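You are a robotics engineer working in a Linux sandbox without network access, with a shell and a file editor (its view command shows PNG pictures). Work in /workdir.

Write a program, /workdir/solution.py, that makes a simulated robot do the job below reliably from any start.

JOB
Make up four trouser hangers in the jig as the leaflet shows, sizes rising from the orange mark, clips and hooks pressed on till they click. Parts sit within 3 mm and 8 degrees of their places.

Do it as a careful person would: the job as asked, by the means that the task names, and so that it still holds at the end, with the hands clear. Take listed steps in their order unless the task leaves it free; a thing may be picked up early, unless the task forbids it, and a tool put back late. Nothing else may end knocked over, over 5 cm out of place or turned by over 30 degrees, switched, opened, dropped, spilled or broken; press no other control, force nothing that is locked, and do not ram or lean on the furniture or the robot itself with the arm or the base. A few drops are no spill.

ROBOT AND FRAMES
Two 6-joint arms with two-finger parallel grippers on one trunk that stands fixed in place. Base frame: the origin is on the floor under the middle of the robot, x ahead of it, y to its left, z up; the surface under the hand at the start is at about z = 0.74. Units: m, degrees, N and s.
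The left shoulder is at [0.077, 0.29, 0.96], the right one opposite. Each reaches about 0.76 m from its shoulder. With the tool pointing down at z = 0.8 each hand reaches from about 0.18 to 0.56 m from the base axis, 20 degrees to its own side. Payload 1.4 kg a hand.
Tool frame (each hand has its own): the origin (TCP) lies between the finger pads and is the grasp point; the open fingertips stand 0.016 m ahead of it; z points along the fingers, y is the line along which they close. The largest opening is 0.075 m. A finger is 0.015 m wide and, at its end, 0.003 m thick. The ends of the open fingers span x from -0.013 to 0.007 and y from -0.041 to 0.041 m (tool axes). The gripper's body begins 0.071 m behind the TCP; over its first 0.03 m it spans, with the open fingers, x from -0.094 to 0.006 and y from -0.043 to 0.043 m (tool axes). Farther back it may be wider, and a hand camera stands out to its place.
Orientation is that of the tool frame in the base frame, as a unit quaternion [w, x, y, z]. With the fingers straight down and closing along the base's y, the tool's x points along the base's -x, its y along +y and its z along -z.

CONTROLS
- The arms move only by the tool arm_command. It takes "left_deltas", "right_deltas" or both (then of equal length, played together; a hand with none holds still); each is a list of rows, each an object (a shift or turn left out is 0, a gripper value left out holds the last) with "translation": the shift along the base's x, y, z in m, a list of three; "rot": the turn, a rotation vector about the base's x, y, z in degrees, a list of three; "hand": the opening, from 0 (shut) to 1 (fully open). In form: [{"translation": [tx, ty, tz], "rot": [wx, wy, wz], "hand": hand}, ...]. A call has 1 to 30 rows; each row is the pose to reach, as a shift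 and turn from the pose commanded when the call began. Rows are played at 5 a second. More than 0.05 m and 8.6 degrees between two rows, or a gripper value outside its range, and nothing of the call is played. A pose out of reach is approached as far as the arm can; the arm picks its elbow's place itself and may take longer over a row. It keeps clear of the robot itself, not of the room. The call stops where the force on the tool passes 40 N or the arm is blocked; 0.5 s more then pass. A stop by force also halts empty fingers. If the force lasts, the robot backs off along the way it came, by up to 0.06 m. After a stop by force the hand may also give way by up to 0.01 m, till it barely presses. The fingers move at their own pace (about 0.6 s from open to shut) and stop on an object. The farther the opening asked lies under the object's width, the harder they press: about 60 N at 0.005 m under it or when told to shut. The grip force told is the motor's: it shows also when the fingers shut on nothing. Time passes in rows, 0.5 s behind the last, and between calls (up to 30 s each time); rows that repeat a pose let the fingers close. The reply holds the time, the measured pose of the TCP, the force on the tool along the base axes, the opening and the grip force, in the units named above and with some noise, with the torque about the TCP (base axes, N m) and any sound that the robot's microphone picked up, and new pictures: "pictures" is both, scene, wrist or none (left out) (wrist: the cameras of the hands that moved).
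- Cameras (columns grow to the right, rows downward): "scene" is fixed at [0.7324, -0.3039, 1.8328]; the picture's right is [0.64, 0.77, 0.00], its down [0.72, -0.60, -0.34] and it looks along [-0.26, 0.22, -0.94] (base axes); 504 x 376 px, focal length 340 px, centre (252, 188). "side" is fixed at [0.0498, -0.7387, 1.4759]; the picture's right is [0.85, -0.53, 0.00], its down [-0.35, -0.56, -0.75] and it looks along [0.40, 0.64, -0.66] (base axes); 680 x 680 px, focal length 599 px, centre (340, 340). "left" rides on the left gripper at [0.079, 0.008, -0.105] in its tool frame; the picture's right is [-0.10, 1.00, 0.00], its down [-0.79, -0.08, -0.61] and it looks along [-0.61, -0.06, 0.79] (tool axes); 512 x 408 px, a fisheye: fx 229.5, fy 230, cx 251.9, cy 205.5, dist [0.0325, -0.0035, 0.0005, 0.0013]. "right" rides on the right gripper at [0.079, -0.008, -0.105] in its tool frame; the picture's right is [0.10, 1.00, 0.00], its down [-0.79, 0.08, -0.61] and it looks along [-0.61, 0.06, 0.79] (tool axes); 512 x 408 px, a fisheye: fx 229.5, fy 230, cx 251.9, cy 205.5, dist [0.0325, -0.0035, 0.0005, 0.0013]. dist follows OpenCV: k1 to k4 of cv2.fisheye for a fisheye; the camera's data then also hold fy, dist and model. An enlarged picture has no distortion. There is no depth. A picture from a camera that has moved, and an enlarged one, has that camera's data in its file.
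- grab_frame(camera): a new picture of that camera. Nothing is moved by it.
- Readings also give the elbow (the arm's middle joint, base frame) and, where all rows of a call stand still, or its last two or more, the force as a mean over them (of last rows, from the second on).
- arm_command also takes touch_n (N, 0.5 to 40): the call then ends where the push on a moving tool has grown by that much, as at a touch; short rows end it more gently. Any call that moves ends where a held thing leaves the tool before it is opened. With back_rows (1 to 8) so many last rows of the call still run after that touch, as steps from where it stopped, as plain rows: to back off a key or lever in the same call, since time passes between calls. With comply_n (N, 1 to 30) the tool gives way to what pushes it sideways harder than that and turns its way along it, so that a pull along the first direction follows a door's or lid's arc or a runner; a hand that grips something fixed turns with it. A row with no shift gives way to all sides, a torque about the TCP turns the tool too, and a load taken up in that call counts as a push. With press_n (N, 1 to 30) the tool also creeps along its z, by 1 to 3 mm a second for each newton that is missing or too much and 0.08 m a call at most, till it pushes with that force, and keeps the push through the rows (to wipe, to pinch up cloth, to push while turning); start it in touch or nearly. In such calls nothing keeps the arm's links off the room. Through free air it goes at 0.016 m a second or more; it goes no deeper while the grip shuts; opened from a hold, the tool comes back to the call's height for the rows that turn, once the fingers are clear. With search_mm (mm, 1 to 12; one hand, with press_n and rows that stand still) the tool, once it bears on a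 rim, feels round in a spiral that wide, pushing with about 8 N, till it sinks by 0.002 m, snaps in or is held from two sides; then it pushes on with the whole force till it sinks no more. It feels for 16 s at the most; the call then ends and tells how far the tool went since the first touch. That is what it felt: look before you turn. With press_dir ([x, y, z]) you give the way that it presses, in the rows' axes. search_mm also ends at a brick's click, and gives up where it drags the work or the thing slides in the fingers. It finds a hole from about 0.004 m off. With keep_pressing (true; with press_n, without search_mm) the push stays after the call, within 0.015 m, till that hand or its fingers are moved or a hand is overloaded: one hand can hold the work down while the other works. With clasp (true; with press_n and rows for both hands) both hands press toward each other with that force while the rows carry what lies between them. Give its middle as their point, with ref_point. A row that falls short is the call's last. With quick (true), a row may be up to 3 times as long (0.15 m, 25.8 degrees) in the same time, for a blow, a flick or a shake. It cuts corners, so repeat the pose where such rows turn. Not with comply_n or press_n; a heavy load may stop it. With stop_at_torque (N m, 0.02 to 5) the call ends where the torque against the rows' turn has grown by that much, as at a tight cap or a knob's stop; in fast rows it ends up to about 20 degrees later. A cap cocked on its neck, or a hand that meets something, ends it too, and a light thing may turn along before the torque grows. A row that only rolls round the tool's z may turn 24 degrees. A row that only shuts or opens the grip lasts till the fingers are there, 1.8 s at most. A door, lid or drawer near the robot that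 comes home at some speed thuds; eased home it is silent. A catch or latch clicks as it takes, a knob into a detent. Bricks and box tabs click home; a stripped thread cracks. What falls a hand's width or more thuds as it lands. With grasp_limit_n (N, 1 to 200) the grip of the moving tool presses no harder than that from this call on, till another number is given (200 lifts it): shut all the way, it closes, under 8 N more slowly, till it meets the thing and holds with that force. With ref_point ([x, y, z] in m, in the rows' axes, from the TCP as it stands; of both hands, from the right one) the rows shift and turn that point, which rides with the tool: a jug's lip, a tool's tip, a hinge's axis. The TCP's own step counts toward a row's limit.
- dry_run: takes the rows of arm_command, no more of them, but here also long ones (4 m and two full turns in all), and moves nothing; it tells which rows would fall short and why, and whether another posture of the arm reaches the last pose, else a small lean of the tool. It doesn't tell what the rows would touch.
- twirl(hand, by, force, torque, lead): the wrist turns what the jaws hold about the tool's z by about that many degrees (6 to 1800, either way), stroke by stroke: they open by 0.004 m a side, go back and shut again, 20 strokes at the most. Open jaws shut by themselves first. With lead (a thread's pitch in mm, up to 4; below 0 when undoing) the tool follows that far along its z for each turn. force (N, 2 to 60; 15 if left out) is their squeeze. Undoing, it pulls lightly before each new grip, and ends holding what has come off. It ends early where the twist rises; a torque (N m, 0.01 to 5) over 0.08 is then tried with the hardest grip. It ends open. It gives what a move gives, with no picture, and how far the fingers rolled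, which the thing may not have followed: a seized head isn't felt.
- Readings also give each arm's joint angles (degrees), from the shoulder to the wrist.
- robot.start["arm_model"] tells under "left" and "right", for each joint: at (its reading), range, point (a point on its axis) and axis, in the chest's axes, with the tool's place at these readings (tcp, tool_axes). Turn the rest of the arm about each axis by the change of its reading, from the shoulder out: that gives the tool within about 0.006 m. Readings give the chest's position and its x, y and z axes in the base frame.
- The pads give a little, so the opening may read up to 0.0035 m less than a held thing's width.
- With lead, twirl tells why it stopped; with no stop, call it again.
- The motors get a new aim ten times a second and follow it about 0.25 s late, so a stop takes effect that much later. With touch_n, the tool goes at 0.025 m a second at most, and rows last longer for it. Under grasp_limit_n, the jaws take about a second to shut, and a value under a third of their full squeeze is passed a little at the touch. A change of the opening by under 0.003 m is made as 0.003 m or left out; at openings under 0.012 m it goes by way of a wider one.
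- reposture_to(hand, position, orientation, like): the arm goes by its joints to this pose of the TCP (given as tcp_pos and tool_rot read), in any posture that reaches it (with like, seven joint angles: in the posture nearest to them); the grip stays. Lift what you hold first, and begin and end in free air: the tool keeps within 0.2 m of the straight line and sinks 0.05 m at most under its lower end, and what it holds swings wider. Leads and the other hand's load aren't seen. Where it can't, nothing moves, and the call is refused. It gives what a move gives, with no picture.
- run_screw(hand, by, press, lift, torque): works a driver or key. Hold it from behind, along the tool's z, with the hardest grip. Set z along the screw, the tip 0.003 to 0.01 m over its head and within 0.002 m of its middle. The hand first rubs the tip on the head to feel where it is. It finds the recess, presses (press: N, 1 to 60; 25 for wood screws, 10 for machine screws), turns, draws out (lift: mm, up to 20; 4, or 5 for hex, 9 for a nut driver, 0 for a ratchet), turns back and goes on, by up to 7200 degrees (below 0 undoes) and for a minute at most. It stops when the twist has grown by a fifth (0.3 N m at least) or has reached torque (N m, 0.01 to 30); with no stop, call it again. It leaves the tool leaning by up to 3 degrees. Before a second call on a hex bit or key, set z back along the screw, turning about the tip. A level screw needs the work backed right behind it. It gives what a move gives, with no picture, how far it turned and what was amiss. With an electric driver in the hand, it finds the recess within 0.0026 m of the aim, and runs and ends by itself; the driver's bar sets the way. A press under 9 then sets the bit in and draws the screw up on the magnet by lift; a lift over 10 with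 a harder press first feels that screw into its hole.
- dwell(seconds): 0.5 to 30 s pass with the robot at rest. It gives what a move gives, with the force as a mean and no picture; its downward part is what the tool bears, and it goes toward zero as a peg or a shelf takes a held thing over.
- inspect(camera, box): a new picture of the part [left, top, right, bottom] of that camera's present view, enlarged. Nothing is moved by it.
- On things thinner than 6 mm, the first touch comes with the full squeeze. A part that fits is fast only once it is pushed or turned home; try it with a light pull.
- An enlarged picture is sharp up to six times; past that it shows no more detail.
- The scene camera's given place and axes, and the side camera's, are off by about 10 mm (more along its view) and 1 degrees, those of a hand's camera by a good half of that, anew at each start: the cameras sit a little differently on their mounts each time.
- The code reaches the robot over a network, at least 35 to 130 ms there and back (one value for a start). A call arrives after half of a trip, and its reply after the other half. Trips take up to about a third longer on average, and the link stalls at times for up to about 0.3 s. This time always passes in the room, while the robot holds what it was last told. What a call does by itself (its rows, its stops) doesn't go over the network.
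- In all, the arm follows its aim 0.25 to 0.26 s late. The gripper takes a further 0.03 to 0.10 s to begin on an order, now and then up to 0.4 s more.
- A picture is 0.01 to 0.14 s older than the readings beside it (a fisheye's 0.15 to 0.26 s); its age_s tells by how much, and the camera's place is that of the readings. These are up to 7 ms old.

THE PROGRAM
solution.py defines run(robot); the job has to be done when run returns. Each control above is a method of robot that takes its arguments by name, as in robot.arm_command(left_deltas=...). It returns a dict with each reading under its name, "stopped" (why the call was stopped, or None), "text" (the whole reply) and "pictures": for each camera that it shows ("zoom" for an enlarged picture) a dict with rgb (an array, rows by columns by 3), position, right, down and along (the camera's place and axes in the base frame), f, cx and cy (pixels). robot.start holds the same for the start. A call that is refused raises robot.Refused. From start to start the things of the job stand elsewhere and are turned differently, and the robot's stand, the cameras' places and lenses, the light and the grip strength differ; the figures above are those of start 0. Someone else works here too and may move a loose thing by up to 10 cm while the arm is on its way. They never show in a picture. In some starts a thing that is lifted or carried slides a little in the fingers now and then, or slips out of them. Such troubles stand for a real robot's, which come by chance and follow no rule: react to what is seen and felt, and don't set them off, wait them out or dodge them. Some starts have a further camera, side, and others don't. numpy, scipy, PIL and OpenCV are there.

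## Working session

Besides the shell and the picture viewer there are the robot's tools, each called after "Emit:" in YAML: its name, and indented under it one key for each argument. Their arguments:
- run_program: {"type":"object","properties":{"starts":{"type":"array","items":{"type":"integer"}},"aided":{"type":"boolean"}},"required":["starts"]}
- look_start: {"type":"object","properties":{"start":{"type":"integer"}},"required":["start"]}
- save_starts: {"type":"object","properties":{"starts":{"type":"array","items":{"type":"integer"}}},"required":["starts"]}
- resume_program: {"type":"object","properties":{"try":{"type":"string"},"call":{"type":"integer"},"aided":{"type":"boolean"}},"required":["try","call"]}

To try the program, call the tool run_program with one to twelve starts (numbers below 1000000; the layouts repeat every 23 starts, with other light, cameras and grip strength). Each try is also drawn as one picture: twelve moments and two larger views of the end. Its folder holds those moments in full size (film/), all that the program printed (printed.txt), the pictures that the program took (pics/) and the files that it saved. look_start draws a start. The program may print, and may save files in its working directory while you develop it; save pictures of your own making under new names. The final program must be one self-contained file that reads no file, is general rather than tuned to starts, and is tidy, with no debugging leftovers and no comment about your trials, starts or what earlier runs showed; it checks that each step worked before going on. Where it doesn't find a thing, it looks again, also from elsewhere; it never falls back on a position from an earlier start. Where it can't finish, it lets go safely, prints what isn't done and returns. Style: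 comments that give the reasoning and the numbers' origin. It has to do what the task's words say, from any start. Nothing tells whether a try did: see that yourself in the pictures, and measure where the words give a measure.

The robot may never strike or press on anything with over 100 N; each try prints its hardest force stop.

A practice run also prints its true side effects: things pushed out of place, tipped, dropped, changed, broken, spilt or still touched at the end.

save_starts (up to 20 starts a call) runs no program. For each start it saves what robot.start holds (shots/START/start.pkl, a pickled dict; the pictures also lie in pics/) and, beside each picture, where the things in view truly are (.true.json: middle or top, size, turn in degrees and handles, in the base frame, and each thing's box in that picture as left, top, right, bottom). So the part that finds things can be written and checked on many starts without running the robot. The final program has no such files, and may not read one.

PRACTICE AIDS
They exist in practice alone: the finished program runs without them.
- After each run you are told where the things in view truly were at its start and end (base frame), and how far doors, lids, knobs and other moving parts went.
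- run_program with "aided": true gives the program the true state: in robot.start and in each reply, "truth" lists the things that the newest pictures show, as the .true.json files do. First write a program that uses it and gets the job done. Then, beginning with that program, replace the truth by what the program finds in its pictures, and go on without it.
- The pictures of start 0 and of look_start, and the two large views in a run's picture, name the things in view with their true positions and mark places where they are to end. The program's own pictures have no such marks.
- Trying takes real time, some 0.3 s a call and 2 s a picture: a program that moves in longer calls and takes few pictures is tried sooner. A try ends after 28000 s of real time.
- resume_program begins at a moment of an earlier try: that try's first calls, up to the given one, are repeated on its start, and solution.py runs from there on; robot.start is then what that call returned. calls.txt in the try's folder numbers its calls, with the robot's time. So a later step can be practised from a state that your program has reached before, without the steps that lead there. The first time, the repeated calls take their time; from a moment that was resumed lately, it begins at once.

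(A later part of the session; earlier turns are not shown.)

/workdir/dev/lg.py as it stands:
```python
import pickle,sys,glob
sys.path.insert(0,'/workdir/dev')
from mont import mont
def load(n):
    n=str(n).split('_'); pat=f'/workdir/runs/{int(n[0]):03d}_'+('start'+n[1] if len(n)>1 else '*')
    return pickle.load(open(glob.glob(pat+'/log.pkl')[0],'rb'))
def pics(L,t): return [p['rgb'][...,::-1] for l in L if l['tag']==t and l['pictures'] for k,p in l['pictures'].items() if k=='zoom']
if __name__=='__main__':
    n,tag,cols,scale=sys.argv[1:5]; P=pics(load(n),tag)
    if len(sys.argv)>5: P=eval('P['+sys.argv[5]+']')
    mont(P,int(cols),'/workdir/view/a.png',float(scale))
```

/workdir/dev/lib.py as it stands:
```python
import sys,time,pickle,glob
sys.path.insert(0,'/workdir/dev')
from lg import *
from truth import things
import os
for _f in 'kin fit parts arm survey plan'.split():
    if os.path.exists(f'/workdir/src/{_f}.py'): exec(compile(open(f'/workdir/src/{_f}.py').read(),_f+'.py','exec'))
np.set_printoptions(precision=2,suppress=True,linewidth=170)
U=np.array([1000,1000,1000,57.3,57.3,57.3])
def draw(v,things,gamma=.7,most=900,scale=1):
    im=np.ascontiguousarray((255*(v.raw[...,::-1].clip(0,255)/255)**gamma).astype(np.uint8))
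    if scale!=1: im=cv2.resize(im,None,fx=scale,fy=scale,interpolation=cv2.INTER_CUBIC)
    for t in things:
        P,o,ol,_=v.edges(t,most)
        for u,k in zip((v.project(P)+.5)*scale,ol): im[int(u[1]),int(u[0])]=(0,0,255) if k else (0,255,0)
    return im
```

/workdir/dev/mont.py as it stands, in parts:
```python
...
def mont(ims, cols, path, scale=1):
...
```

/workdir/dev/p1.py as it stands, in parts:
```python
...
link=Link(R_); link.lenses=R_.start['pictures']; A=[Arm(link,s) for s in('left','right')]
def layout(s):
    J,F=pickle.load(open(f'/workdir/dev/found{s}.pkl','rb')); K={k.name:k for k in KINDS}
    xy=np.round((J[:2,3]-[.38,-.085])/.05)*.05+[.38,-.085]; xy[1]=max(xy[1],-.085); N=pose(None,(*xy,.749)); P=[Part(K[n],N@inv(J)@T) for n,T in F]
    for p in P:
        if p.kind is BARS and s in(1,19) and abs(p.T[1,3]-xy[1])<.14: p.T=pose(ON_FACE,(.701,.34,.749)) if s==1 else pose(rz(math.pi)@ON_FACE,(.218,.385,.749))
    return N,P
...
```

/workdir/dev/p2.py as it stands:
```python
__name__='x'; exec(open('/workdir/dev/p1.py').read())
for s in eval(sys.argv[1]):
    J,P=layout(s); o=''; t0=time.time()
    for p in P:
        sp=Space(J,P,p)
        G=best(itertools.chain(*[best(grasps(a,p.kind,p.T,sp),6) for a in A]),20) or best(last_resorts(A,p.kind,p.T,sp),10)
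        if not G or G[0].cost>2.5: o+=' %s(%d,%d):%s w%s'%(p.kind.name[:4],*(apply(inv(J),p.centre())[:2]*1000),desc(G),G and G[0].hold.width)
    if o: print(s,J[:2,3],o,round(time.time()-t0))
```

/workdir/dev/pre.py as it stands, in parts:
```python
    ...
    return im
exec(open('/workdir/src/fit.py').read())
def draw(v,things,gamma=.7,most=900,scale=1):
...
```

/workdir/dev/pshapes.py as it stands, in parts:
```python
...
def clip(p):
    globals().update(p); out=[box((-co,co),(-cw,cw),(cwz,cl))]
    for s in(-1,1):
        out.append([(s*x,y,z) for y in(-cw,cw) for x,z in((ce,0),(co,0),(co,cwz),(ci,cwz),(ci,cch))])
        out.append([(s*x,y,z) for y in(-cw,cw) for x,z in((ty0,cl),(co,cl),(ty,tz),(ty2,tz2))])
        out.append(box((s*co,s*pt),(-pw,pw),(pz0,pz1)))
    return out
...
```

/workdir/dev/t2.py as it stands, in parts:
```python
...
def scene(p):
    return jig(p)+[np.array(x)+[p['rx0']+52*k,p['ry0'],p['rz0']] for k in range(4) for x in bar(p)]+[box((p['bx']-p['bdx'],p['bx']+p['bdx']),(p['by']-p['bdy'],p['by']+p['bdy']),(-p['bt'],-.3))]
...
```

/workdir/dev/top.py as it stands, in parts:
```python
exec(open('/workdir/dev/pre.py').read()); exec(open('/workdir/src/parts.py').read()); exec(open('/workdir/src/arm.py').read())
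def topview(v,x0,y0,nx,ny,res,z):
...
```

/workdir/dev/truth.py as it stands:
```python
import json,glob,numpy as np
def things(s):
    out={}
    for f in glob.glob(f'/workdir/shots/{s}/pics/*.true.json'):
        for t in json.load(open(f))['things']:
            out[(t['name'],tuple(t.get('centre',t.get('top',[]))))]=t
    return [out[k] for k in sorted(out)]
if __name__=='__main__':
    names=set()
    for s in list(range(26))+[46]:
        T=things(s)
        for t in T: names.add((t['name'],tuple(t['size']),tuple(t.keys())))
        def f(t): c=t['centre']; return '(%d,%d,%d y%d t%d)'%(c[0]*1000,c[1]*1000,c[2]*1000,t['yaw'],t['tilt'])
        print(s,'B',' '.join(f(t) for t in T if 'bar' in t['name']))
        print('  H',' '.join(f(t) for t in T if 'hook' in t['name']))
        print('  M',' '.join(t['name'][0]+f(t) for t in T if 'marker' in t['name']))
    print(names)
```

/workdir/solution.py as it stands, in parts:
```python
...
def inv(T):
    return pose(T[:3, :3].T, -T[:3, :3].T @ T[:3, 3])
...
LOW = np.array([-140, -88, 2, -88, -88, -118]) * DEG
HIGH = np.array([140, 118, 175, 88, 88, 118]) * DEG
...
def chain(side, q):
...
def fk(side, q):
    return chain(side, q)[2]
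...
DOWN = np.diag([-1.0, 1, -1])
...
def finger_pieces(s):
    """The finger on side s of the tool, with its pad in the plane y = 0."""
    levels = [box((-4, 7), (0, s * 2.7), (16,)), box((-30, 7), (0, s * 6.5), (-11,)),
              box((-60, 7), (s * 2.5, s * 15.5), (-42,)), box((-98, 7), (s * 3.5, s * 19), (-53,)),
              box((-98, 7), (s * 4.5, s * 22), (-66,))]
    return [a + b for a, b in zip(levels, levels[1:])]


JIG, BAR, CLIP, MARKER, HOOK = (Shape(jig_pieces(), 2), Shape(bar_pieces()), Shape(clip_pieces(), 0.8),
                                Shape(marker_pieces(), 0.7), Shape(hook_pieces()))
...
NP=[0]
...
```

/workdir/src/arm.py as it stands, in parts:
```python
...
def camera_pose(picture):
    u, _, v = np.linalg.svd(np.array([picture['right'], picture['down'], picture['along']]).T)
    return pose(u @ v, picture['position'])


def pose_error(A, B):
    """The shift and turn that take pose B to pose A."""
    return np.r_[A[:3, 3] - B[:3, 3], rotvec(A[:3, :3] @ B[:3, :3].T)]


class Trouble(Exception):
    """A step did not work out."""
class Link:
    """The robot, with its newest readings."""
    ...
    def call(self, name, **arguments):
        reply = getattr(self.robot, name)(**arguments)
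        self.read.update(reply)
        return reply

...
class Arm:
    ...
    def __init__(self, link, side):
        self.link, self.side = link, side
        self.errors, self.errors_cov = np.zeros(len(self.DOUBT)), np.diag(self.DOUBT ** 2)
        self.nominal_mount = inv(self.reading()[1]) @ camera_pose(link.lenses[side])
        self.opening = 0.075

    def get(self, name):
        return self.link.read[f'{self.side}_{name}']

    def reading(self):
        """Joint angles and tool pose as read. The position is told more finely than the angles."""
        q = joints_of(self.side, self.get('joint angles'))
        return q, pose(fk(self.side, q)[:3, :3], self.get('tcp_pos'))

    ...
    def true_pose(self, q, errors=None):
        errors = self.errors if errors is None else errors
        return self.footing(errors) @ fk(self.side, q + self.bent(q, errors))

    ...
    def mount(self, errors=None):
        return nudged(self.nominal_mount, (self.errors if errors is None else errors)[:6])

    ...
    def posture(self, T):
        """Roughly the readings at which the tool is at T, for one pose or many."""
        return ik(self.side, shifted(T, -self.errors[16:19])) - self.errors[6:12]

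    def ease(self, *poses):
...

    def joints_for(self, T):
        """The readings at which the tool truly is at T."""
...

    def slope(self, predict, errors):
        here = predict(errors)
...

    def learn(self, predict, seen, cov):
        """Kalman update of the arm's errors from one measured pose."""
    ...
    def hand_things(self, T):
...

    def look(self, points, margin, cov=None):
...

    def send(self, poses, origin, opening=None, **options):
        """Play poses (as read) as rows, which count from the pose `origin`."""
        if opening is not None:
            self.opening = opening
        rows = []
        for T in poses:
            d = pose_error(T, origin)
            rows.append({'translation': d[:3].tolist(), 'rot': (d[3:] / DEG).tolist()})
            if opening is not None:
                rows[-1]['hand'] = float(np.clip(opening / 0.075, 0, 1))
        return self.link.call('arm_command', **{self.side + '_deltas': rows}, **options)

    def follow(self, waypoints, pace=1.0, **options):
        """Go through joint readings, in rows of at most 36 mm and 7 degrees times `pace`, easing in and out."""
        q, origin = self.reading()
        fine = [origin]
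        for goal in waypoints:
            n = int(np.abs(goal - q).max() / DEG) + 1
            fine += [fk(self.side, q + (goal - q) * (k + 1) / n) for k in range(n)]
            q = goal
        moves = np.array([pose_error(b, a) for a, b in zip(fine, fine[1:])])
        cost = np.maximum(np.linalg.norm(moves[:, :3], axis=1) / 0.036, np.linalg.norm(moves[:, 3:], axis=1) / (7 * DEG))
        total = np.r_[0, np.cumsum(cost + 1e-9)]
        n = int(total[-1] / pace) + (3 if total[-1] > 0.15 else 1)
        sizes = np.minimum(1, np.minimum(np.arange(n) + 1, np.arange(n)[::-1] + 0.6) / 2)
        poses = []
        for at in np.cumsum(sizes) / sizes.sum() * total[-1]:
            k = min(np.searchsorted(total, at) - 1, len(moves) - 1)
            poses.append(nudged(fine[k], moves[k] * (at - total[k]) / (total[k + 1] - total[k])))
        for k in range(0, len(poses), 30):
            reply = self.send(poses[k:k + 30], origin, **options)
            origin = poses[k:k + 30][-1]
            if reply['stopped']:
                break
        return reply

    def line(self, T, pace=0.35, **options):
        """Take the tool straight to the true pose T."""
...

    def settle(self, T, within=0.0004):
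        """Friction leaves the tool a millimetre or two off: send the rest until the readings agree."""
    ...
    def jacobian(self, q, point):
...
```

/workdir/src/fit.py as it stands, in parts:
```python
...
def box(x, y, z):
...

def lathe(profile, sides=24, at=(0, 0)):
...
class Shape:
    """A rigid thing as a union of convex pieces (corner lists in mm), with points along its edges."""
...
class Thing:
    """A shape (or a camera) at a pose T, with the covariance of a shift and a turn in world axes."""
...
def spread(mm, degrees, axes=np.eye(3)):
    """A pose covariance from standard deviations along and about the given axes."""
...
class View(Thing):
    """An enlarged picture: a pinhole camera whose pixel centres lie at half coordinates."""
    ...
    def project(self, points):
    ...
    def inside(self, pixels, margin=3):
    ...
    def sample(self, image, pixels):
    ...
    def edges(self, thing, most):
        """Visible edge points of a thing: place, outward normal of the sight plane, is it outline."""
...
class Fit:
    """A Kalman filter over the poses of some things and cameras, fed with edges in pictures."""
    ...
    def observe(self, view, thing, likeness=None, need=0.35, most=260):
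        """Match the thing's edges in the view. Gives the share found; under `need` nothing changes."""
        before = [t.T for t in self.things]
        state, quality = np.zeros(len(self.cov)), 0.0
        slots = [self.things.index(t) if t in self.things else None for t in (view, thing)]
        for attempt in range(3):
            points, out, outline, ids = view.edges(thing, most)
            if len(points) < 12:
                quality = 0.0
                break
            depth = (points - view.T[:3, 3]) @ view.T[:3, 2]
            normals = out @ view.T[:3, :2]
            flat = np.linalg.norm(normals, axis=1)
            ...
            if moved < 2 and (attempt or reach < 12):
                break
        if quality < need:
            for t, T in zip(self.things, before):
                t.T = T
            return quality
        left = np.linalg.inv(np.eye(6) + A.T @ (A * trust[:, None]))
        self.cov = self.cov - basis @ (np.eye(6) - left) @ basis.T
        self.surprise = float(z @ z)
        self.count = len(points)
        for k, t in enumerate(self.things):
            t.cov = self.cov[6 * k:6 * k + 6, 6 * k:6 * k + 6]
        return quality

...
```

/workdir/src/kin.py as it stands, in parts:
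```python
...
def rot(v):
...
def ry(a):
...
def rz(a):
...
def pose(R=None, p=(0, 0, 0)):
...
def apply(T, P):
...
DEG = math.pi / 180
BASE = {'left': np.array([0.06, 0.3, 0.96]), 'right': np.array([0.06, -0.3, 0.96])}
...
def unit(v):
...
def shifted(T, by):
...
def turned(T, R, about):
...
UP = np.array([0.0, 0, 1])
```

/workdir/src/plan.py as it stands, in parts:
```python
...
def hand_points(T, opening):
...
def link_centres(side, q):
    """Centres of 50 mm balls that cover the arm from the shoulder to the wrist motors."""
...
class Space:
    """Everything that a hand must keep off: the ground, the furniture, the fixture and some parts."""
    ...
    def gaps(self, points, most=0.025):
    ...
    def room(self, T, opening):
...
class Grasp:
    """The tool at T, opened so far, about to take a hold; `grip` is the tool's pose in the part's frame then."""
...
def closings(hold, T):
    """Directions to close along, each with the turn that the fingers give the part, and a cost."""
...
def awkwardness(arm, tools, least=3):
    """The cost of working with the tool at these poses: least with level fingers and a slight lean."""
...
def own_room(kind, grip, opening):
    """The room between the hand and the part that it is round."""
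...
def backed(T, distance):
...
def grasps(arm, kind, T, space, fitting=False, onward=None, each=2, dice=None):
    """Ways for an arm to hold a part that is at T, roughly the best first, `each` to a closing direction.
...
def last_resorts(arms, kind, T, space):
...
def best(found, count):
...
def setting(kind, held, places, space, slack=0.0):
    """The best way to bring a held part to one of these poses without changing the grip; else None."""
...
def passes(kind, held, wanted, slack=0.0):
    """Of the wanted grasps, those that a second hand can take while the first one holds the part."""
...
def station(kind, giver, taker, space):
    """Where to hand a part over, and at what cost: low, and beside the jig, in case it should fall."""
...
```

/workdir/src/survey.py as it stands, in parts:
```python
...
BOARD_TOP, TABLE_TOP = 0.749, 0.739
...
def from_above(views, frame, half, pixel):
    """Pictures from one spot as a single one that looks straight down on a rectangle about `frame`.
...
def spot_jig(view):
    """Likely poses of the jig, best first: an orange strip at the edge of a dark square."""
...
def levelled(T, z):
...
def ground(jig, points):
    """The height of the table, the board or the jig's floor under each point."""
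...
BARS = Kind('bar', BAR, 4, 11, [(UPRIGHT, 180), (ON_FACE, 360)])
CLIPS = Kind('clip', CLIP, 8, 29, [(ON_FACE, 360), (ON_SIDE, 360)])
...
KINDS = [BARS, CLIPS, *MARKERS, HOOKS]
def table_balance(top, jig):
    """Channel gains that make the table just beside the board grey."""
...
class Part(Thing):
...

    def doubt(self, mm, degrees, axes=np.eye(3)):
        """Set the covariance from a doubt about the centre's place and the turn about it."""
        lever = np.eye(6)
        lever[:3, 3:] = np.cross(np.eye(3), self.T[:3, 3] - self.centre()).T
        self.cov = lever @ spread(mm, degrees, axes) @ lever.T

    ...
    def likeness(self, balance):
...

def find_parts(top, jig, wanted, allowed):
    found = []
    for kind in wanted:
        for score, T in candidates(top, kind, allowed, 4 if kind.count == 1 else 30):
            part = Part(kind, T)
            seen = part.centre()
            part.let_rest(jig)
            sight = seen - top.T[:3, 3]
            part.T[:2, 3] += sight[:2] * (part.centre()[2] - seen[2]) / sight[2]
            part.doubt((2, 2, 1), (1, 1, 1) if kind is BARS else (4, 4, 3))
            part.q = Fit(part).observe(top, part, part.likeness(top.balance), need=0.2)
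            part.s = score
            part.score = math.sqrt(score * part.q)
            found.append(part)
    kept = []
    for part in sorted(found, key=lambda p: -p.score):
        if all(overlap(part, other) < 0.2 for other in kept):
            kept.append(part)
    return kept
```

```bash
cd /workdir && cat > src/route.py <<'E'

# ---------------------------------------------------------------- from where a part lies to where it belongs
class Step:
    """What to do next with a held part, and the cost of all that remains."""

    def __init__(self, cost=np.inf, what=None, grasp=None, place=None):
        self.cost, self.what, self.grasp, self.place = cost, what, grasp, place

    def __lt__(self, other):
        return self.cost < other.cost


def grips_in_air(arm, kind):
    """Grasps from all sides, for a hand that only holds a part while the other takes it anew."""
    for hold in kind.holds:
        for y, _, cost in closings(hold, np.eye(4))[::6 if hold.round else 1]:
            for lean in range(0, 360, 30) if hold.cost + cost < 1 else ():
                z = rot(y * lean * DEG) @ unit(np.cross(y, X if abs(y[0]) < 0.9 else Y))
                grip = pose(np.c_[np.cross(y, z), y, z], hold.centre) @ pose(None, (-0.0005, 0, -0.0085))
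                if own_room(kind, grip, hold.width + 0.005) > 0:
                    yield Grasp(arm, hold, None, grip, None, hold.cost)


class Route:
    """Plans the grasps that take a part to `goal`: directly, from hand to hand, or by laying it down."""

    def __init__(self, arms, kind, goal, space):
        self.arms, self.kind, self.space, self.places = arms, kind, space, goal @ kind.twins
        self.finals = {arm: best(grasps(arm, kind, goal, space, fitting=True, each=4), 30) for arm in arms}

    def directly(self, held, slack=0.0):
        end = held.hold.fitting and setting(self.kind, held, self.places, self.space, slack)
        return Step(end.cost, 'fit', end) if end else Step()

    def by_hand(self, held, again=False, slack=0.0, limit=np.inf):
        other, = (arm for arm in self.arms if arm is not held.arm)
        if self.kind in MARKERS or not self.finals[held.arm if again else other]:
            return Step()
        wanted = sorted(grips_in_air(other, self.kind), key=lambda g: g.cost + abs(g.grip[:3, 2] @ held.grip[:3, 2] + 0.4)) \
            if again else self.finals[other]
        steps = [Step()]
        for taker in itertools.islice(passes(self.kind, held, wanted, slack), 25 if again else 6):
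            if 2.5 + taker.cost > min(limit, min(steps).cost) or len(steps) > 3:
                break
            rest = self.by_hand(taker).cost if again else 0
            if rest < np.inf:
                place, cost = station(self.kind, held, taker, self.space)
                steps += [Step(2 + taker.cost + cost + rest, 'pass', taker, place)] * (place is not None)
        return min(steps)

    def resting_places(self):
        """Poses in which the part could be let go on a free spot of the board, and their costs."""
        jig, kind = self.space.jig, self.kind
        spots = apply(jig, [(x, y, 0) for x in np.arange(-0.16, 0.13, 0.02) for y in np.arange(-0.38, 0.39, 0.02)
                            if x < -0.145 or abs(y) > 0.16])
        free = self.space.tree.query(spots + 0.03 * UP)[0]
        reach = sum(np.maximum(np.linalg.norm((spots - BASE[arm.side])[:, :2], axis=1) - 0.46, 0) for arm in self.arms)
        spot_costs = 8 * reach + 100 * np.maximum(0.06 - free, 0)
        keep = np.argsort(spot_costs)[:40]
        places, costs = [], []
        for R, cost in kind.releases:
            for yaw in range(0, 360, 20):
                T = pose(rz(yaw * DEG) @ R) @ pose(None, -kind.centre)
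                lift = 0.0015 - apply(T, kind.shape.corners)[:, 2].min()
                places += [shifted(T, spot + lift * UP) for spot in spots[keep]]
                costs += list(spot_costs[keep] + cost)
        return np.array(places), np.array(costs)

    def by_table(self, held, dice):
        places, costs = self.resting_places()
        costs = costs + awkwardness(held.arm, places @ held.grip) + 0.5 * dice.random(len(costs))
        for k in np.argsort(costs)[:300]:
            tool, points = places[k] @ held.grip, apply(places[k], self.kind.coarse)
            if np.isfinite(costs[k]) and self.space.tree.query(points)[0].min() > 0.007 \
                    and (ground(self.space.jig, points) == BOARD_TOP).all() and self.space.room(tool, held.hold.width + 0.012) > 0:
                return Step(8 + costs[k], 'lay', Grasp(held.arm, held.hold, tool, held.grip, held.hold.width + 0.012, 0), places[k])
        return Step()

    def next_step(self, held, dice):
        """The part is in the hand, a little off what was planned: allow for that."""
        step = self.directly(held, 0.0015)
        for again in (False, True):
            step = step if step.what else self.by_hand(held, again, 0.002)
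        return step if step.what else self.by_table(held, dice)

    def first_grasp(self, T, space, dice, only_move=False):
        kind, steps = self.kind, [Step()]
        for arm in self.arms if not only_move else ():
            for grasp in best(grasps(arm, kind, T, space, fitting=True,
                                     onward=lambda grips: awkwardness(arm, self.places[:, None] @ grips).min(0)), 25):
                steps.append(Step(grasp.cost + self.directly(grasp).cost, 'fit', grasp))
        if min(steps).cost < 3.5:
            return min(steps)
        picks = sorted((g for arm in self.arms for g in best(grasps(arm, kind, T, space, each=4 if kind in MARKERS else 2), 25)),
                       key=lambda g: g.cost)
        picks = picks or best(last_resorts(self.arms, kind, T, space), 10)
        for again in (False, True) if not only_move else ():
            for grasp in picks[:8] if again else picks:
                left = min(steps).cost - grasp.cost
                if left > (7 if again else 3):
                    steps.append(Step(grasp.cost + self.by_hand(grasp, again, limit=left).cost, 'pass' * (1 + again), grasp))
        if min(steps).cost == np.inf:
            steps += [Step(grasp.cost + self.by_table(grasp, dice).cost, 'lay', grasp) for grasp in picks[:12]]
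        return min(steps)


# A marker that is let go within 54 degrees of upright (11 mm radius, middle 8 mm up) rocks on to its end.
BARS.releases, CLIPS.releases = [(ON_FACE, 0), (ON_BACK, 0)], [(ON_FACE, 0), (ON_BACK, 0), (ON_SIDE, 1), (ON_SIDE.T, 1)]
HOOKS.releases = BARS.releases
for each in MARKERS:
    each.releases = [(ry(tilt * DEG) @ rz(spin * DEG), cost) for tilt, cost in ((0, 0), (15, 0.3), (30, 0.8), (90, 4))
                     for spin in range(0, 360 if tilt else 1, 30)]
E
sed -i "s/'kin fit parts arm survey plan'/'kin fit parts arm survey plan route'/" dev/lib.py
cat > dev/p3.py <<'E'
__name__='x'; exec(open('/workdir/dev/p1.py').read())
dice=np.random.default_rng(0)
for s in eval(sys.argv[1]):
    J,P=layout(s); o=''; t0=time.time(); done=[]
    for kinds,y,z,up in(([BARS]*4,0,.041,0),([CLIPS]*4,.079,.018,.01),([CLIPS]*4,-.079,.018,.01),(MARKERS[::-1],0,.063,.002),([HOOKS]*4,0,.067,0)):
        o+=' |'
        for kind,x in zip(kinds,(.09,.03,-.03,-.09)):
            G=J@pose(None,(x,y,z)); C=[p for p in P if p.kind is kind and p not in done]
            if not C: o+=' none'; continue
            p=C[0]; sp=Space(J,P,p); r=Route(A,kind,shifted(G,up*UP),sp); o+=' '
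            for k in range(3):
                st=r.first_grasp(p.T,sp,dice)
                if not st.what: o+='FAIL'; break
                o+=st.grasp.arm.side[0].upper()+{'fit':'','pass':'p','passpass':'pp','lay':'~'}[st.what]+'%.0f'%st.cost
                if st.what!='lay': break
                p.T=r.by_table(st.grasp,dice).place
                if kind in MARKERS and p.T[2,2]>.7: p.T=levelled(p.T,.749)
            p.T=G; done.append(p)
    print(s,o,'t',round(time.time()-t0),flush=True)
E
export OMP_NUM_THREADS=1 OPENBLAS_NUM_THREADS=1; (python3 dev/p3.py "range(0,23,2)" > /tmp/a.txt 2>&1 & python3 dev/p3.py "range(1,23,2)" > /tmp/b.txt 2>&1; wait); cat /tmp/a.txt /tmp/b.txt
```

```text
0  | L2 L1 L0 L0 | Rp5 R3 Rp3 Rp3 | Lp3 Rp4 Rp3 Lp3 | R1 R0 R0 R1 | Rp6 Rp8 Lp6 Lp7 t 11
2  | L1 L1 L0 Lpp11 | Rp4 Rp4 R3 Rp3 | Rp4 FAIL Rp3 Lp3 | R2 L1 R0 R0 | Lp8 Lp8 L~12Rp6 Rp7 t 65
4  | L1 L0 L0 Lp3 | Rp3 R2 Rp3 R4 | Lp4 Rp6 Rp3 Rp4 | R1 R0 R0 R0 | Lp6 Lp6 Lp7 Lp5 t 15
6  | L1 L0 L0 R1 | R3 Rp3 Lp4 R3 | Rp4 Rp4 Rp4 R4 | R0 R0 R0 R0 | L~14Rp6 Lp6 Lp8 Lp5 t 18
8  | L0 L0 L0 L0 | Rp3 Rp4 R3 Rp3 | Lp3 Lp3 Rp4 Rp3 | R1 R1 R1 R3 | Lp7 Lp7 L~12Rp6 Lp7 t 18
10  | L1 L0 L0 L0 | Rp3 Rp3 R3 Rp3 | Rp3 R3 R3 Rp3 | R1 R0 L0 L0 | Lp7 Lp7 FAIL L~13Rp5 t 102
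12  | L0 L0 L0 L1 | Rp3 Rp3 Rp3 R3 | Rp5 Rp3 Rp3 R2 | R1 R1 L0 R0 | Lp6 Rp6 Lp6 Lp8 t 15
14  | L1 L0 L0 L0 | Rp5 Rp3 Rp3 R2 | Rp3 R2 Rp3 Lp3 | R1 R0 R0 R0 | L~11Rp5 Lp10 Lp6 Lp6 t 17
16  | L0 L0 L0 Lpp7 | R3 Rp3 R3 Lp3 | Rp3 Lp4 Rp3 R2 | R0 R0 R0 R0 | L~10Rp5 Lp7 Lp5 Lp5 t 22
18  | L1 L0 L0 Lp3 | Rp3 R3 R3 Rp3 | Rp3 Rp3 R2 R3 | R1 R0 R0 R0 | Lp7 Lp6 Lp7 Lp7 t 12
20  | L2 L1 L0 L0 | Rp5 Rp3 Rp4 R4 | Rp5 R3 L2 Rp3 | R1 R1 FAIL R0 | L~14Rp6 Lp8 Lp7 L~13L~9L~9 t 41
22  | L1 L0 L0 L0 | R3 Rp3 R2 Lp3 | Rp5 Lp3 R4 R4 | R1 R1 R0 R~14L0 | Lp6 Lp7 L~11Lp4 Lp8 t 45
1  | L1 L0 L0 Lpp9 | R~11Rp3 Rp3 Rp3 Rp6 | Rp5 R2 Rp3 Rp3 | R4 L1 L0 R0 | L~12L~10Rp6 Lp8 L~16Lp6 Lp6 t 22
3  | L0 L0 L0 L0 | Rp3 Rp3 Rp3 Rp6 | R4 Rp3 R2 Rp3 | L0 R0 L0 R0 | Lp7 Lp8 Lp7 Rp6 t 20
5  | R0 L0 L0 L0 | Rp3 R2 Rpp6 Rp7 | R3 Rp3 R5 Rp5 | R0 none R0 none | Lp6 Lp5 Lp5 Lp5 t 18
7  | L0 R0 L0 L0 | Rp4 R3 Rp3 Rp3 | Rp4 R3 Lp4 Rp5 | R0 R0 R0 R0 | Lp5 Lp5 Rp5 Lp8 t 17
9  | L0 L0 L0 L0 | R2 R2 Rp3 Rp3 | R2 R4 Lp3 Lp4 | L0 R6 R0 R0 | Lp8 Lp7 Lp5 L~9L~9L~9 t 25
11  | L1 L0 L0 L0 | Rp3 Rp3 Rp3 R3 | R2 Rp3 R2 Rp3 | R1 R0 R~14L0 R0 | Lp6 Lp7 Lp8 L~11Lp5 t 26
13  | L1 L0 L0 R3 | Rp3 Rp3 Rp3 Rp3 | Rp7 Rp3 L2 Rp4 | L2 R1 R1 R0 | Lp9 Lp7 L~14Lp6 Lp8 t 14
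15  | R1 L1 L0 Lp3 | Rp4 Rp3 R3 R3 | R3 R2 Lp3 Rp3 | R~14L4 R0 R0 R0 | Lp7 L~12Lp6 Lp8 Rp7 t 22
17  | L1 L0 L0 L0 | Rp3 R3 Rp3 Rpp10 | Rp4 L3 Rp3 Rp3 | L1 R0 R0 R0 | Lp7 Lp6 Rp7 Lp6 t 15
19  | L0 L0 L0 Lp3 | Rp3 R3 R2 Rp5 | Rp3 R3 Rp3 Rp3 | R0 R0 R0 R0 | Lp8 Lp6 Lp6 L~12Rp6 t 22
21  | L1 L0 L0 L0 | R3 R4 Rp5 R2 | Rp4 Rp4 Rp4 R3 | R~14R1 R0 R0 R0 | Lp8 Lp6 Lp8 Lp5 t 20
```

```bash
cd /workdir
cat > src/cell.py <<'E'

# ---------------------------------------------------------------- moving about and looking
class Cell:
    """The two arms, the fixture and the parts as far as they are known."""

    def __init__(self, robot):
        self.link = Link(robot)
        self.arms = [Arm(self.link, side) for side in ('left', 'right')]
        self.parts, self.jig, self.dice = [], None, np.random.default_rng(0)

    def other(self, arm):
        return self.arms[arm is self.arms[0]]

    def space(self, but=None):
        return Space(self.jig, [p for p in self.parts if all(p is not arm.load for arm in self.arms)], but)

    def outline(self, arm, q):
        """Points on an arm's hand and its load in the posture q."""
        T = arm.true_pose(q)
        points = hand_points(T, arm.get('finger_gap'))[::4]
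        return np.vstack([points, apply(T @ inv(arm.held.grip), arm.load.kind.coarse[::3])]) if arm.load else points

    def ways(self, arm, start, goal):
        """Paths to try: the tool goes straight, then in ever higher arches, then by random detours."""
        share = np.linspace(0, 1, int(np.abs(goal - start).max() / (5 * DEG)) + 8)[:, None]
        plain = start + share * (goal - start)
        a, b = fk(arm.side, start)[:3, 3], fk(arm.side, goal)[:3, 3]
        for height in (0, 0.025, 0.05, 0.09, 0.15):
            path = plain.copy()
            for q, aim in zip(path, a + share * (b - a) + height * np.minimum(1, 6 * share * (1 - share)) * UP):
                for _ in range(3):
                    at = fk(arm.side, q)[:3, 3]
                    J = arm.jacobian(q, at)[:, :3]
                    q[:3] = np.clip(q[:3] + np.linalg.solve(J.T @ J + 0.004 * np.eye(3), J.T @ (aim - at)), LOW[:3], HIGH[:3])
            yield path
        for size in np.linspace(5, 50, 200) * DEG:
            yield np.clip(plain + np.sin(share * math.pi * [1, 2]) @ (self.dice.normal(size=(2, 6)) * [[size], [size / 3]]), LOW, HIGH)

    def travel(self, arm, goal, opening=None, ask=True):
        """Take an arm to the posture `goal` on a path that touches nothing."""
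        other, space, start = self.other(arm), self.space(), arm.reading()[0]
        balls, hand = link_centres(other.side, other.reading()[0]), cKDTree(self.outline(other, other.reading()[0]))

        def room(q):
            points, own = self.outline(arm, q), link_centres(arm.side, q)
            return np.array([min(space.gaps(points).min(), space.gaps(own[8:], 0.08).min() - 0.04),
                             min(hand.query(points, distance_upper_bound=0.06)[0].min(), cdist(balls, points).min() - 0.05,
                                 cdist(own, hand.data).min() - 0.05, cdist(balls, own).min() - 0.09)])

        ends = [(np.minimum(room(q), 1) - 0.002, fk(arm.side, q)[:3, 3]) for q in (start, goal)]

        def clear(q):
            # 18 mm from things and 40 mm from the other arm, but less near an end that is closer than that.
            at = fk(arm.side, q)[:3, 3]
            return (room(q) > np.min([[0.018, 0.04]] + [gap + 0.15 * np.linalg.norm(at - end) for gap, end in ends], 0)).all()

        may_ask = ask and not other.load
        ways = [] if may_ask and ends[1][0][1] < 0.05 else self.ways(arm, start, goal)
        for path in itertools.islice(ways, 5 if may_ask else None):
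            if all(clear(q) for q in itertools.chain(path[3::4], path, (path[1:] + path[:-1]) / 2)):
                reply = arm.follow(path[1:], opening=opening)
                if reply['stopped'] or np.abs(arm.reading()[0] - goal).max() > 5 * DEG:
                    raise Trouble('the arm was stopped on its way')
                return
        if not may_ask:
            raise Trouble('there is no free path')
        self.stand_by(other)
        self.travel(arm, goal, opening, ask=False)

    def stand_by(self, arm, heading=20):
        goal = parked(arm.side, heading)
        if np.abs(arm.reading()[0] - goal).max() > 4 * DEG:
            self.travel(arm, goal, ask=False)

    def viewpoints(self, arm, target, near, far):
        """Reachable tool poses with the target in the hand camera's view, above the fingers, and the rays' slants."""
        angles = self.dice.uniform([-180, -55, -40], [180, 20, 40], (1500, 3))
        tools = np.tile(np.eye(4), (len(angles), 1, 1))
        tools[:, :3, :3] = Rotation.from_euler('ZYX', angles, degrees=True).as_matrix() @ DOWN
        rays = tools[:, :3, :3] @ ry(-14 * DEG) @ Z
        tools[:, :3, 3] = target - tools[:, :3, :3] @ arm.mount()[:3, 3] - rays * self.dice.uniform(near, far, (len(rays), 1))
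        good = (arm.ease(tools) > 6) & (tools[:, 2, 3] > BOARD_TOP + 0.06) & (tools[:, 0, 3] > 0.2)
        return tools[good], np.arccos(-rays[good, 2])

    @staticmethod
    def roomy(space, tools):
        return (T for T in tools if space.gaps(hand_points(T, 0.05)[::4], 0.04).min() > 0.03)

    def measure_mount(self, arm):
        """Where the hand camera sits, from the fingers that it sees at three openings."""
        cov = arm.errors_cov[:6, :6]
        for opening in (0.07, 0.008, 0.03):
            arm.grip(opening, rows=3)
            view = arm.look(apply(arm.tool(), [(0, s * (opening / 2 + 0.008), 0.016) for s in (-1, 1)] + [(0, 0, -0.03)]), 0.012)
            view.T, view.cov, view.screens = arm.mount(), cov + spread(0.3, 0.05), []
            fingers = Shape([np.array(p) + [0, s * opening * 500, 0] for s in (-1, 1) for p in finger_pieces(s)[:2]])
            quality = Fit(view).observe(view, Thing(fingers, np.eye(4)), most=500)
            arm.errors[:6], cov = pose_error(view.T, arm.nominal_mount), view.cov
            say('mount', arm.side, round(quality, 2), arm.errors[:6] * U)  #D
        arm.errors_cov[:6, :6] = cov

    def sight_jig(self, arm, first=False):
        """Learn the arm's errors from the jig as its camera sees it now."""
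        fixture, H = Thing(JIG, self.jig), arm.slope(arm.camera, arm.errors)
        view = arm.look(apply(self.jig, box((-0.115, 0.115), (-0.13, 0.13), (0, 0.052))), 0.06 if first else 0.015,
                        2 * H @ arm.errors_cov @ H.T + spread(2, 0.6))
        view.screens += self.parts
        before = view.T  #D
        quality = Fit(view).observe(view, fixture, most=500)
        if first:
            view.cov = spread(4, 1)
            quality = Fit(view).observe(view, fixture, most=500)
        say('jig', arm.side, round(quality, 2), pose_error(view.T, before) * U); shot(view, [fixture], 'jig')  #D
        if quality > 0.4:
            arm.learn(arm.camera, view.T, view.cov + spread(0.4, 0.1))
        return view if quality > 0.4 else None

    def calibrate(self, arm):
        """Look at the jig from postures that tell most about the arm's errors."""
        def worth(T):
            q = arm.posture(T)
            H = arm.slope(lambda errors: arm.true_pose(q, errors) @ arm.mount(errors), arm.errors)
            return np.linalg.slogdet(H @ arm.errors_cov @ H.T + spread(0.5, 0.12))[1]

        floors, space = [], self.space()
        for _ in range(12):
            tools, slants = self.viewpoints(arm, self.jig[:3, 3], 0.25 if floors else 0.33, 0.38)
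            tools = tools[slants < 55 * DEG] if floors else tools[np.argsort(slants)[:20]]
            tools = list(itertools.islice(self.roomy(space, tools[tools[:, 2, 3] > BOARD_TOP + 0.11]), 15))
            self.travel(arm, arm.posture(max(tools, key=worth)))
            view = self.sight_jig(arm, first=len(floors) < 2)
            floors += [self.floor_colour(view)] if view else []
            if len(floors) == 6:
                balance = self.floor / np.median(floors, 0)
                arm.balance = balance / balance[1]
                return self.stand_by(arm)
        raise Trouble('a hand camera does not find the jig')

    def floor_colour(self, view):
        grid = np.linspace(-0.07, 0.07, 9)
        colours = view.sample(view.rgb, view.project(apply(self.jig, box(grid, grid, (0.004,))))) + 1
        return np.median(colours / colours[:, 1:2], 0)

    def scene_pictures(self):
        """The scene camera's whole view and enlarged tiles of the table, each about 0.36 m wide."""
        whole = self.link.call('grab_frame', camera='scene')['pictures']['scene']
        view = View(whole, camera_pose(whole))
        centre = (spot_jig(view)[0] if self.jig is None else self.jig)[:3, 3]
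        pixels = view.project(centre + box(np.arange(-0.27, 0.24, 0.01), np.arange(-0.51, 0.52, 0.01), (0,)))
        pixels = pixels[view.inside(pixels, 0)]
        size = (0.36 * view.f / np.linalg.norm(view.T[:3, 3] - centre) * np.array([1, 0.75])).astype(int)
        first = pixels.min(0).astype(int)
        corners = np.minimum(first + np.unique(((pixels - first) // size).astype(int), axis=0) * size, view.size - size)
        return [whole] + [self.link.call('inspect', camera='scene', box=[*c.tolist(), *(c + size).tolist()])['pictures']['zoom']
                          for c in corners]

    def survey(self):
        """Find the fixture and the parts with the scene camera, the arms being out of the way."""
        for arm in self.arms:
            arm.follow([parked(arm.side, 70)])
        pictures = self.scene_pictures()

        def top_view(jig, half, pixel):
            return from_above([View(p, self.scene) for p in pictures], jig @ pose(None, (-0.02, 0, 0)), half, pixel)

        self.scene = camera_pose(pictures[0])
        rough = spot_jig(View(pictures[0], self.scene))[0]
        ray = 0.015 * np.r_[rough[:3, 3] - self.scene[:3, 3], 0, 0, 0]
        fixture = Thing(JIG, rough, spread((3, 4, 1), 1.3) + np.outer(ray, ray))
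        top = top_view(rough, (0.22, 0.47), 0.001)
        for cov in (fixture.cov, spread(1, 0.2)):
            fixture.cov = cov
            Fit(fixture).observe(top, fixture, need=0.2, most=700)
        # The fixture is level: whatever tilt it shows is the camera's.
        self.jig = levelled(pose(fixture.T[:3, :3], rough[:3, 3]), BOARD_TOP)
        self.scene = self.jig @ inv(fixture.T) @ self.scene
        top = top_view(self.jig, (0.26, 0.52), 0.0008)
        top.balance = table_balance(top, self.jig)
        self.floor = self.floor_colour(top) * top.balance
        found = find_parts(top, self.jig, KINDS, top.covered)
        self.parts = [p for kind in KINDS for p in [p for p in found if p.kind is kind][:kind.count]]

    def look_down(self, target, radius):
        """A hand camera's picture of a round patch of the table, from as straight above as an arm gets."""
        space, options = self.space(), []
        for arm in self.arms:
            near = max(0.19, 2.2 * radius)
            tools, slants = self.viewpoints(arm, target, near, near + 0.1)
            costs = (4 * slants ** 2 + 0.25 * np.abs(arm.posture(tools) - arm.reading()[0]).max(1)
                     + 4 * np.linalg.norm(tools[:, :3, 3] - target, axis=1))
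            order = np.argsort(costs)
            options += [(costs[k], arm, tools[k]) for k in itertools.islice((k for k in order if any(True for _ in self.roomy(space, [tools[k]]))), 1)]
        _, arm, T = min(options, key=lambda o: o[0])
        self.travel(arm, arm.posture(T))
        view = arm.look(target + np.array(lathe([(radius, 0)], 8)), 0.005)
        view.balance = arm.balance
        return view

    def examine(self, part):
        """Look at a loose part from close by, and settle how it lies."""
        kind, centre = part.kind, part.centre()
        radius = np.linalg.norm(kind.coarse - kind.centre, axis=1).max() + 0.025
        view = self.look_down(centre, radius)
        top = from_above([view], pose(None, (*centre[:2], BOARD_TOP)), (radius + 0.01,) * 2, 0.0008)
        top.balance = view.balance
        tries = [part] + [p for p in find_parts(top, self.jig, [kind], top.covered, 4) if np.linalg.norm(p.centre() - centre) < 0.02]
        if kind is CLIPS:
            tries += [Part(kind, turned(p.T, rot(math.pi * p.T[:3, 0]), apply(p.T, (0, 0, 0.028)))) for p in tries]
        for each in tries:
            each.doubt((2, 2, 1.5), (2, 2, 1) if kind is BARS else 4)
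            fit = Fit(each)
            each.score = fit.observe(view, each, each.likeness(view.balance), need=0.2) + fit.support
        winner = max(tries, key=lambda p: p.score)
        say('examine', kind.name, [round(p.score, 2) for p in tries], (winner.centre() - centre) * 1000); shot(view, [winner], 'exam')  #D
        part.T, part.cov = winner.T, winner.cov
        return winner.score > 0.7


def parked(side, heading):
    """A posture with the hand drawn in above the table, swung outward by `heading` degrees."""
    return np.array([heading if side == 'left' else -heading, 15, 85, 75, 0, 0]) * DEG
E
cat > src/job.py <<'E'

# ---------------------------------------------------------------- handling the parts
class Handler(Cell):
    def way_out(self, arm, T, opening, space, length=0.045):
        """The shift by which an open hand at T gets clear with the most room; it also comes in that way."""
        back, options = -T[:3, 2], []
        level = unit(back * [1, 1, 0] + 0.3 * T[:3, 0] * [1, 1, 0])
        for cost, way in enumerate((unit(UP + back), UP, back, unit(back - T[:3, 0]), unit(level + 0.2 * UP), unit(0.2 * UP - level))):
            if arm.ease(shifted(T, length * way)) > 0:
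                room = min(space.room(shifted(T, share * length * way), opening) for share in (0.15, 0.3, 0.5, 0.75, 1))
                free = space.gaps(hand_points(shifted(T, length * way), opening)).min()
                options.append((0.0001 * cost - min(room, 0.002) - 0.1 * min(free, 0.015), length * way))
        return min(options, key=lambda o: o[0])[1]

    def watch(self, arm, part, screens=(), need=0.3, name='watch'):
        """Refit a part to a new picture of a hand camera, taking the camera's place as right."""
        view = arm.look(apply(part.T, part.kind.shape.corners), 0.012)
        view.screens += list(screens)
        before = part.T; c0 = part.centre()  #D
        quality = Fit(part).observe(view, part, part.likeness(arm.balance), need=need)
        say(name, arm.side, round(quality, 2), (part.centre() - c0) * 1000, pose_error(part.T, before)[3:] / DEG); shot(view, [part], name)  #D
        return quality >= need

    def carried(self, arm):
        arm.load.T = arm.tool() @ inv(arm.held.grip)
        return arm.load

    def check_grip(self, arm, mm=2.0, degrees=4.0):
        """Is the part still in the fingers, and how does it sit?"""
        if arm.get('finger_gap') < max(arm.held.hold.width - 0.005, 0.0005):
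            raise Trouble('the part is not in the fingers')
        part = self.carried(arm)
        part.doubt((mm, 0.6, mm), degrees, arm.tool()[:3, :3], apply(arm.tool(), (0, 0, 0.0085)))
        if not self.watch(arm, part, name='held'):
            raise Trouble('the part is not seen in the fingers')
        arm.held.grip = inv(part.T) @ arm.tool()

    def close_on(self, part, grasp, T):
        arm = grasp.arm
        arm.line(T)
        arm.settle(T, 0.0007)
        gap = arm.grip(0, 50)
        say('closed', gap, grasp.hold.width, arm.get('grip_force'), pose_error(arm.tool(), T) * U, arm.get('wrist_force'))  #D
        if not -0.0045 < gap - grasp.hold.width < 0.003:
            raise Trouble('the fingers did not close on the part as planned')
        arm.load, arm.held = part, grasp

    def pick(self, part, grasp):
        arm, planned = grasp.arm, part.T
        self.travel(arm, arm.joints_for(shifted(grasp.T, self.way_out(arm, grasp.T, grasp.opening, self.space()))), grasp.opening)
        part.doubt((1.5, 1.5, 1), 1.5)
        if not self.watch(arm, part, [Thing(JIG, self.jig)] + self.parts, name='pre'):
            raise Trouble('the part is not where it was')
        moved = part.T @ inv(planned)
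        yaw = 0 if grasp.hold.round and abs(planned[2, 2]) > 0.9 else math.atan2(moved[1, 0], moved[0, 0])
        self.close_on(part, grasp, pose(rz(yaw) @ grasp.T[:3, :3], apply(moved, grasp.T[:3, 3])))
        arm.line(shifted(arm.tool(), 0.04 * UP))
        self.check_grip(arm)

    def hand_over(self, giver, step):
        grasp, taker, part = step.grasp, step.grasp.arm, giver.load
        self.travel(giver, giver.joints_for(step.place @ giver.held.grip))
        self.travel(taker, taker.joints_for(self.carried(giver).T @ backed(grasp.grip, 0.035)), grasp.opening)
        part.doubt(2, 2)
        if not self.watch(taker, part, giver.hand_things(giver.tool()), name='offer'):
            raise Trouble('the part is not seen in the other hand')
        self.close_on(part, grasp, part.T @ grasp.grip)
        giver.load = None
        giver.grip(giver.held.hold.width + 0.012)
        giver.line(backed(giver.tool(), 0.04))
        self.check_grip(taker)

    def let_go(self, arm, opening):
        self.carried(arm)
        arm.load = None
        arm.grip(opening)
        arm.line(shifted(arm.tool(), self.way_out(arm, arm.tool(), opening, self.space())))

    def fetch(self, part, goal):
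        """Get a part into a hand that can fit it at `goal`; gives the arm and the route."""
        for _ in range(4):
            if not self.examine(part):
                raise Trouble('the part is not where it was')
            space = self.space(part)
            route = Route(self.arms, part.kind, goal, space)
            step = route.first_grasp(part.T, space, self.dice)
            if not step.what:
                raise Trouble('there is no way to take the part')
            arm = step.grasp.arm
            say('route', step.what, round(step.cost, 1), desc(step.grasp))  #D
            self.pick(part, step.grasp)
            for _ in range(4):
                step = route.next_step(arm.held, self.dice)
                say('step', step.what, round(step.cost, 1), step.what and desc(step.grasp))  #D
                if step.what == 'fit':
                    return step.grasp, route
                if step.what != 'pass':
                    break
                self.hand_over(arm, step)
                arm = step.grasp.arm
            step = route.by_table(arm.held, self.dice)
            self.travel(arm, arm.joints_for(shifted(step.grasp.T, 0.035 * UP)))
            arm.line(step.grasp.T)
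            self.let_go(arm, step.grasp.opening)
        raise Trouble('the part could not be brought into a grip that fits it')
E
python3 - <<'E'
s=open('/workdir/src/survey.py').read()
s=s.replace('''    def doubt(self, mm, degrees, axes=np.eye(3)):
        """Set the covariance from a doubt about the centre's place and the turn about it."""
        lever = np.eye(6)
        lever[:3, 3:] = np.cross(np.eye(3), self.T[:3, 3] - self.centre()).T''','''    def doubt(self, mm, degrees, axes=np.eye(3), pivot=None):
        """Set the covariance from a doubt about the place of the centre (or a pivot) and the turn about it."""
        lever = np.eye(6)
        lever[:3, 3:] = np.cross(np.eye(3), self.T[:3, 3] - (self.centre() if pivot is None else pivot)).T''')
s=s.replace("def find_parts(top, jig, wanted, allowed):","def find_parts(top, jig, wanted, allowed, most=30):").replace("4 if kind.count == 1 else 30","4 if kind.count == 1 else most")
open('/workdir/src/survey.py','w').write(s)
s=open('/workdir/src/fit.py').read()
s=s.replace("        state, quality = np.zeros(len(self.cov)), 0.0\n","        state, quality, self.support = np.zeros(len(self.cov)), 0.0, 0.0\n")
s=s.replace("        self.surprise = float(z @ z)\n","        self.support, self.surprise = float(found.mean()), float(z @ z)\n")
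open('/workdir/src/fit.py','w').write(s)
s=open('/workdir/src/arm.py').read()
s=s.replace("        self.opening = 0.075\n","        self.load = self.held = self.balance = None\n").replace("        if opening is not None:\n            self.opening = opening\n","")
s=s.replace("        for k in range(0, len(poses), 30):","        poses.append(poses[-1])\n        for k in range(0, len(poses), 30):")
open('/workdir/src/arm.py','w').write(s)
E
cat > exp/dbg.py <<'E'
import pickle, time, traceback
TXT=[]; NP=[0]; CALLS=[0]; T00=time.time(); KEEP=[]
np.set_printoptions(precision=1,suppress=True,linewidth=170)
U=np.array([1000,1000,1000,57.3,57.3,57.3])
def say(*a):
    with open('out.txt','a') as f: f.write(f'c{CALLS[0]} p{NP[0]+1} '+' '.join(' '.join(str(x) for x in a).split())+'\n')
_call=Link.call
def _logged(s,name,**k):
    r=_call(s,name,**k); CALLS[0]+=1
    extra=[t for t in r['text'].split('\n') if t and not t.startswith(('left_','right_','chest','time','left joints','right joints')) and 'times; it' not in t]
    if extra and name!='grab_frame': say('  !',str(extra)[:300])
    return r
Link.call=_logged
def shot(v,things,name):
    NP[0]+=1
    im=np.ascontiguousarray((255*(v.raw[...,::-1].clip(0,255)/255)**.75).astype(np.uint8))
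    for t in things:
        P,o,ol,_=v.edges(t,350)
        for u,k in zip(v.project(P)+.5,ol): im[int(u[1]),int(u[0])]=(0,0,255) if k else (0,255,0)
    cv2.putText(im,f'{NP[0]} {name} c{CALLS[0]}',(4,14),0,.5,(255,0,255),1); cv2.imwrite(f'v{NP[0]:03d}.jpg',im,[1,92])
def desc(g):
    o='%s hold%s w%d'%(g.arm.side,(g.hold.centre*1000).round(),g.hold.width*1000)
    if g.T is None: return o
    T=g.T; return o+' yaw%d lean%d tilt%d'%(math.atan2(-T[0,1],T[1,1])/DEG,math.atan2(-T[2,0],-T[2,2])/DEG,math.asin(T[2,1])/DEG)
def peek(cell,arm,points,margin,things=(),name='peek'):
    v=arm.look(points,margin); shot(v,things,name); return v
if 'run' in globals(): main=run
def run(robot):
    try: main(robot)
    except Exception: say(traceback.format_exc())
    say('END real %d s cpu %d s'%(time.time()-T00,time.process_time()))
E
cat > build.sh <<'E'
#!/bin/bash
cd /workdir; F=$(ls src/{kin,fit,parts,arm,survey,plan,route,cell,job,main}.py 2>/dev/null >/dev/null; for n in kin fit parts arm survey plan route cell job main; do [ -f src/$n.py ] && echo src/$n.py; done)
if [ "$1" = final ]; then cat $F | grep -v '#D$' > solution.py; else cat $F exp/dbg.py $1 > solution.py; fi
python3 -c "import ast;ast.parse(open('solution.py').read())"
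E
chmod +x build.sh
cat > dev/v.py <<'E'
import sys,glob,cv2
sys.path.insert(0,'/workdir/dev'); from mont import mont
# usage: v.py cols scale run_start:1,2,3 ...
ims=[]
for a in sys.argv[3:]:
    r,n=a.split(':'); r=r.split('_'); d=glob.glob(f'/workdir/runs/{int(r[0]):03d}_'+('*start'+r[1] if len(r)>1 else '*'))[0]
    for k in n.split(','):
        k=[int(x) for x in k.split('-')]
        ims+=[cv2.imread(f'{d}/v{i:03d}.jpg') for i in range(k[0],k[-1]+1)]
mont([i for i in ims if i is not None],int(sys.argv[1]),'/workdir/view/a.png',float(sys.argv[2]))
E
cat > exp/f1.py <<'E'
def main(robot):
    c=Handler(robot)
    for a in c.arms: c.measure_mount(a)
    c.survey()
    for a in c.arms: c.calibrate(a); say(a.errors/a.DOUBT,a.balance*100)
    bars=sorted([p for p in c.parts if p.kind is BARS],key=lambda p:-p.T[0,3])
    for p,x in zip(bars,(.09,.03)):
        G=c.jig@pose(None,(x,0,.041))
        g,route=c.fetch(p,G); a=g.arm
        c.travel(a,a.joints_for(shifted(g.T,.035*UP)))
        c.carried(a); c.sight_jig(a); c.check_grip(a,1,1)
        T=route.directly(a.held,.002).grasp.T
        a.line(shifted(T,.014*UP)); say('settle',a.settle(shifted(T,.014*UP)))
        a.line(shifted(T,-.003*UP),touch_n=4); say('down',pose_error(c.carried(a).T,G)*U,a.get('wrist_force'))
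        c.let_go(a,g.opening); p.T=G; p.doubt(1.5,1.5); c.watch(a,p,[Thing(JIG,c.jig)])
E
./build.sh exp/f1.py
```

```text
(no output)
```

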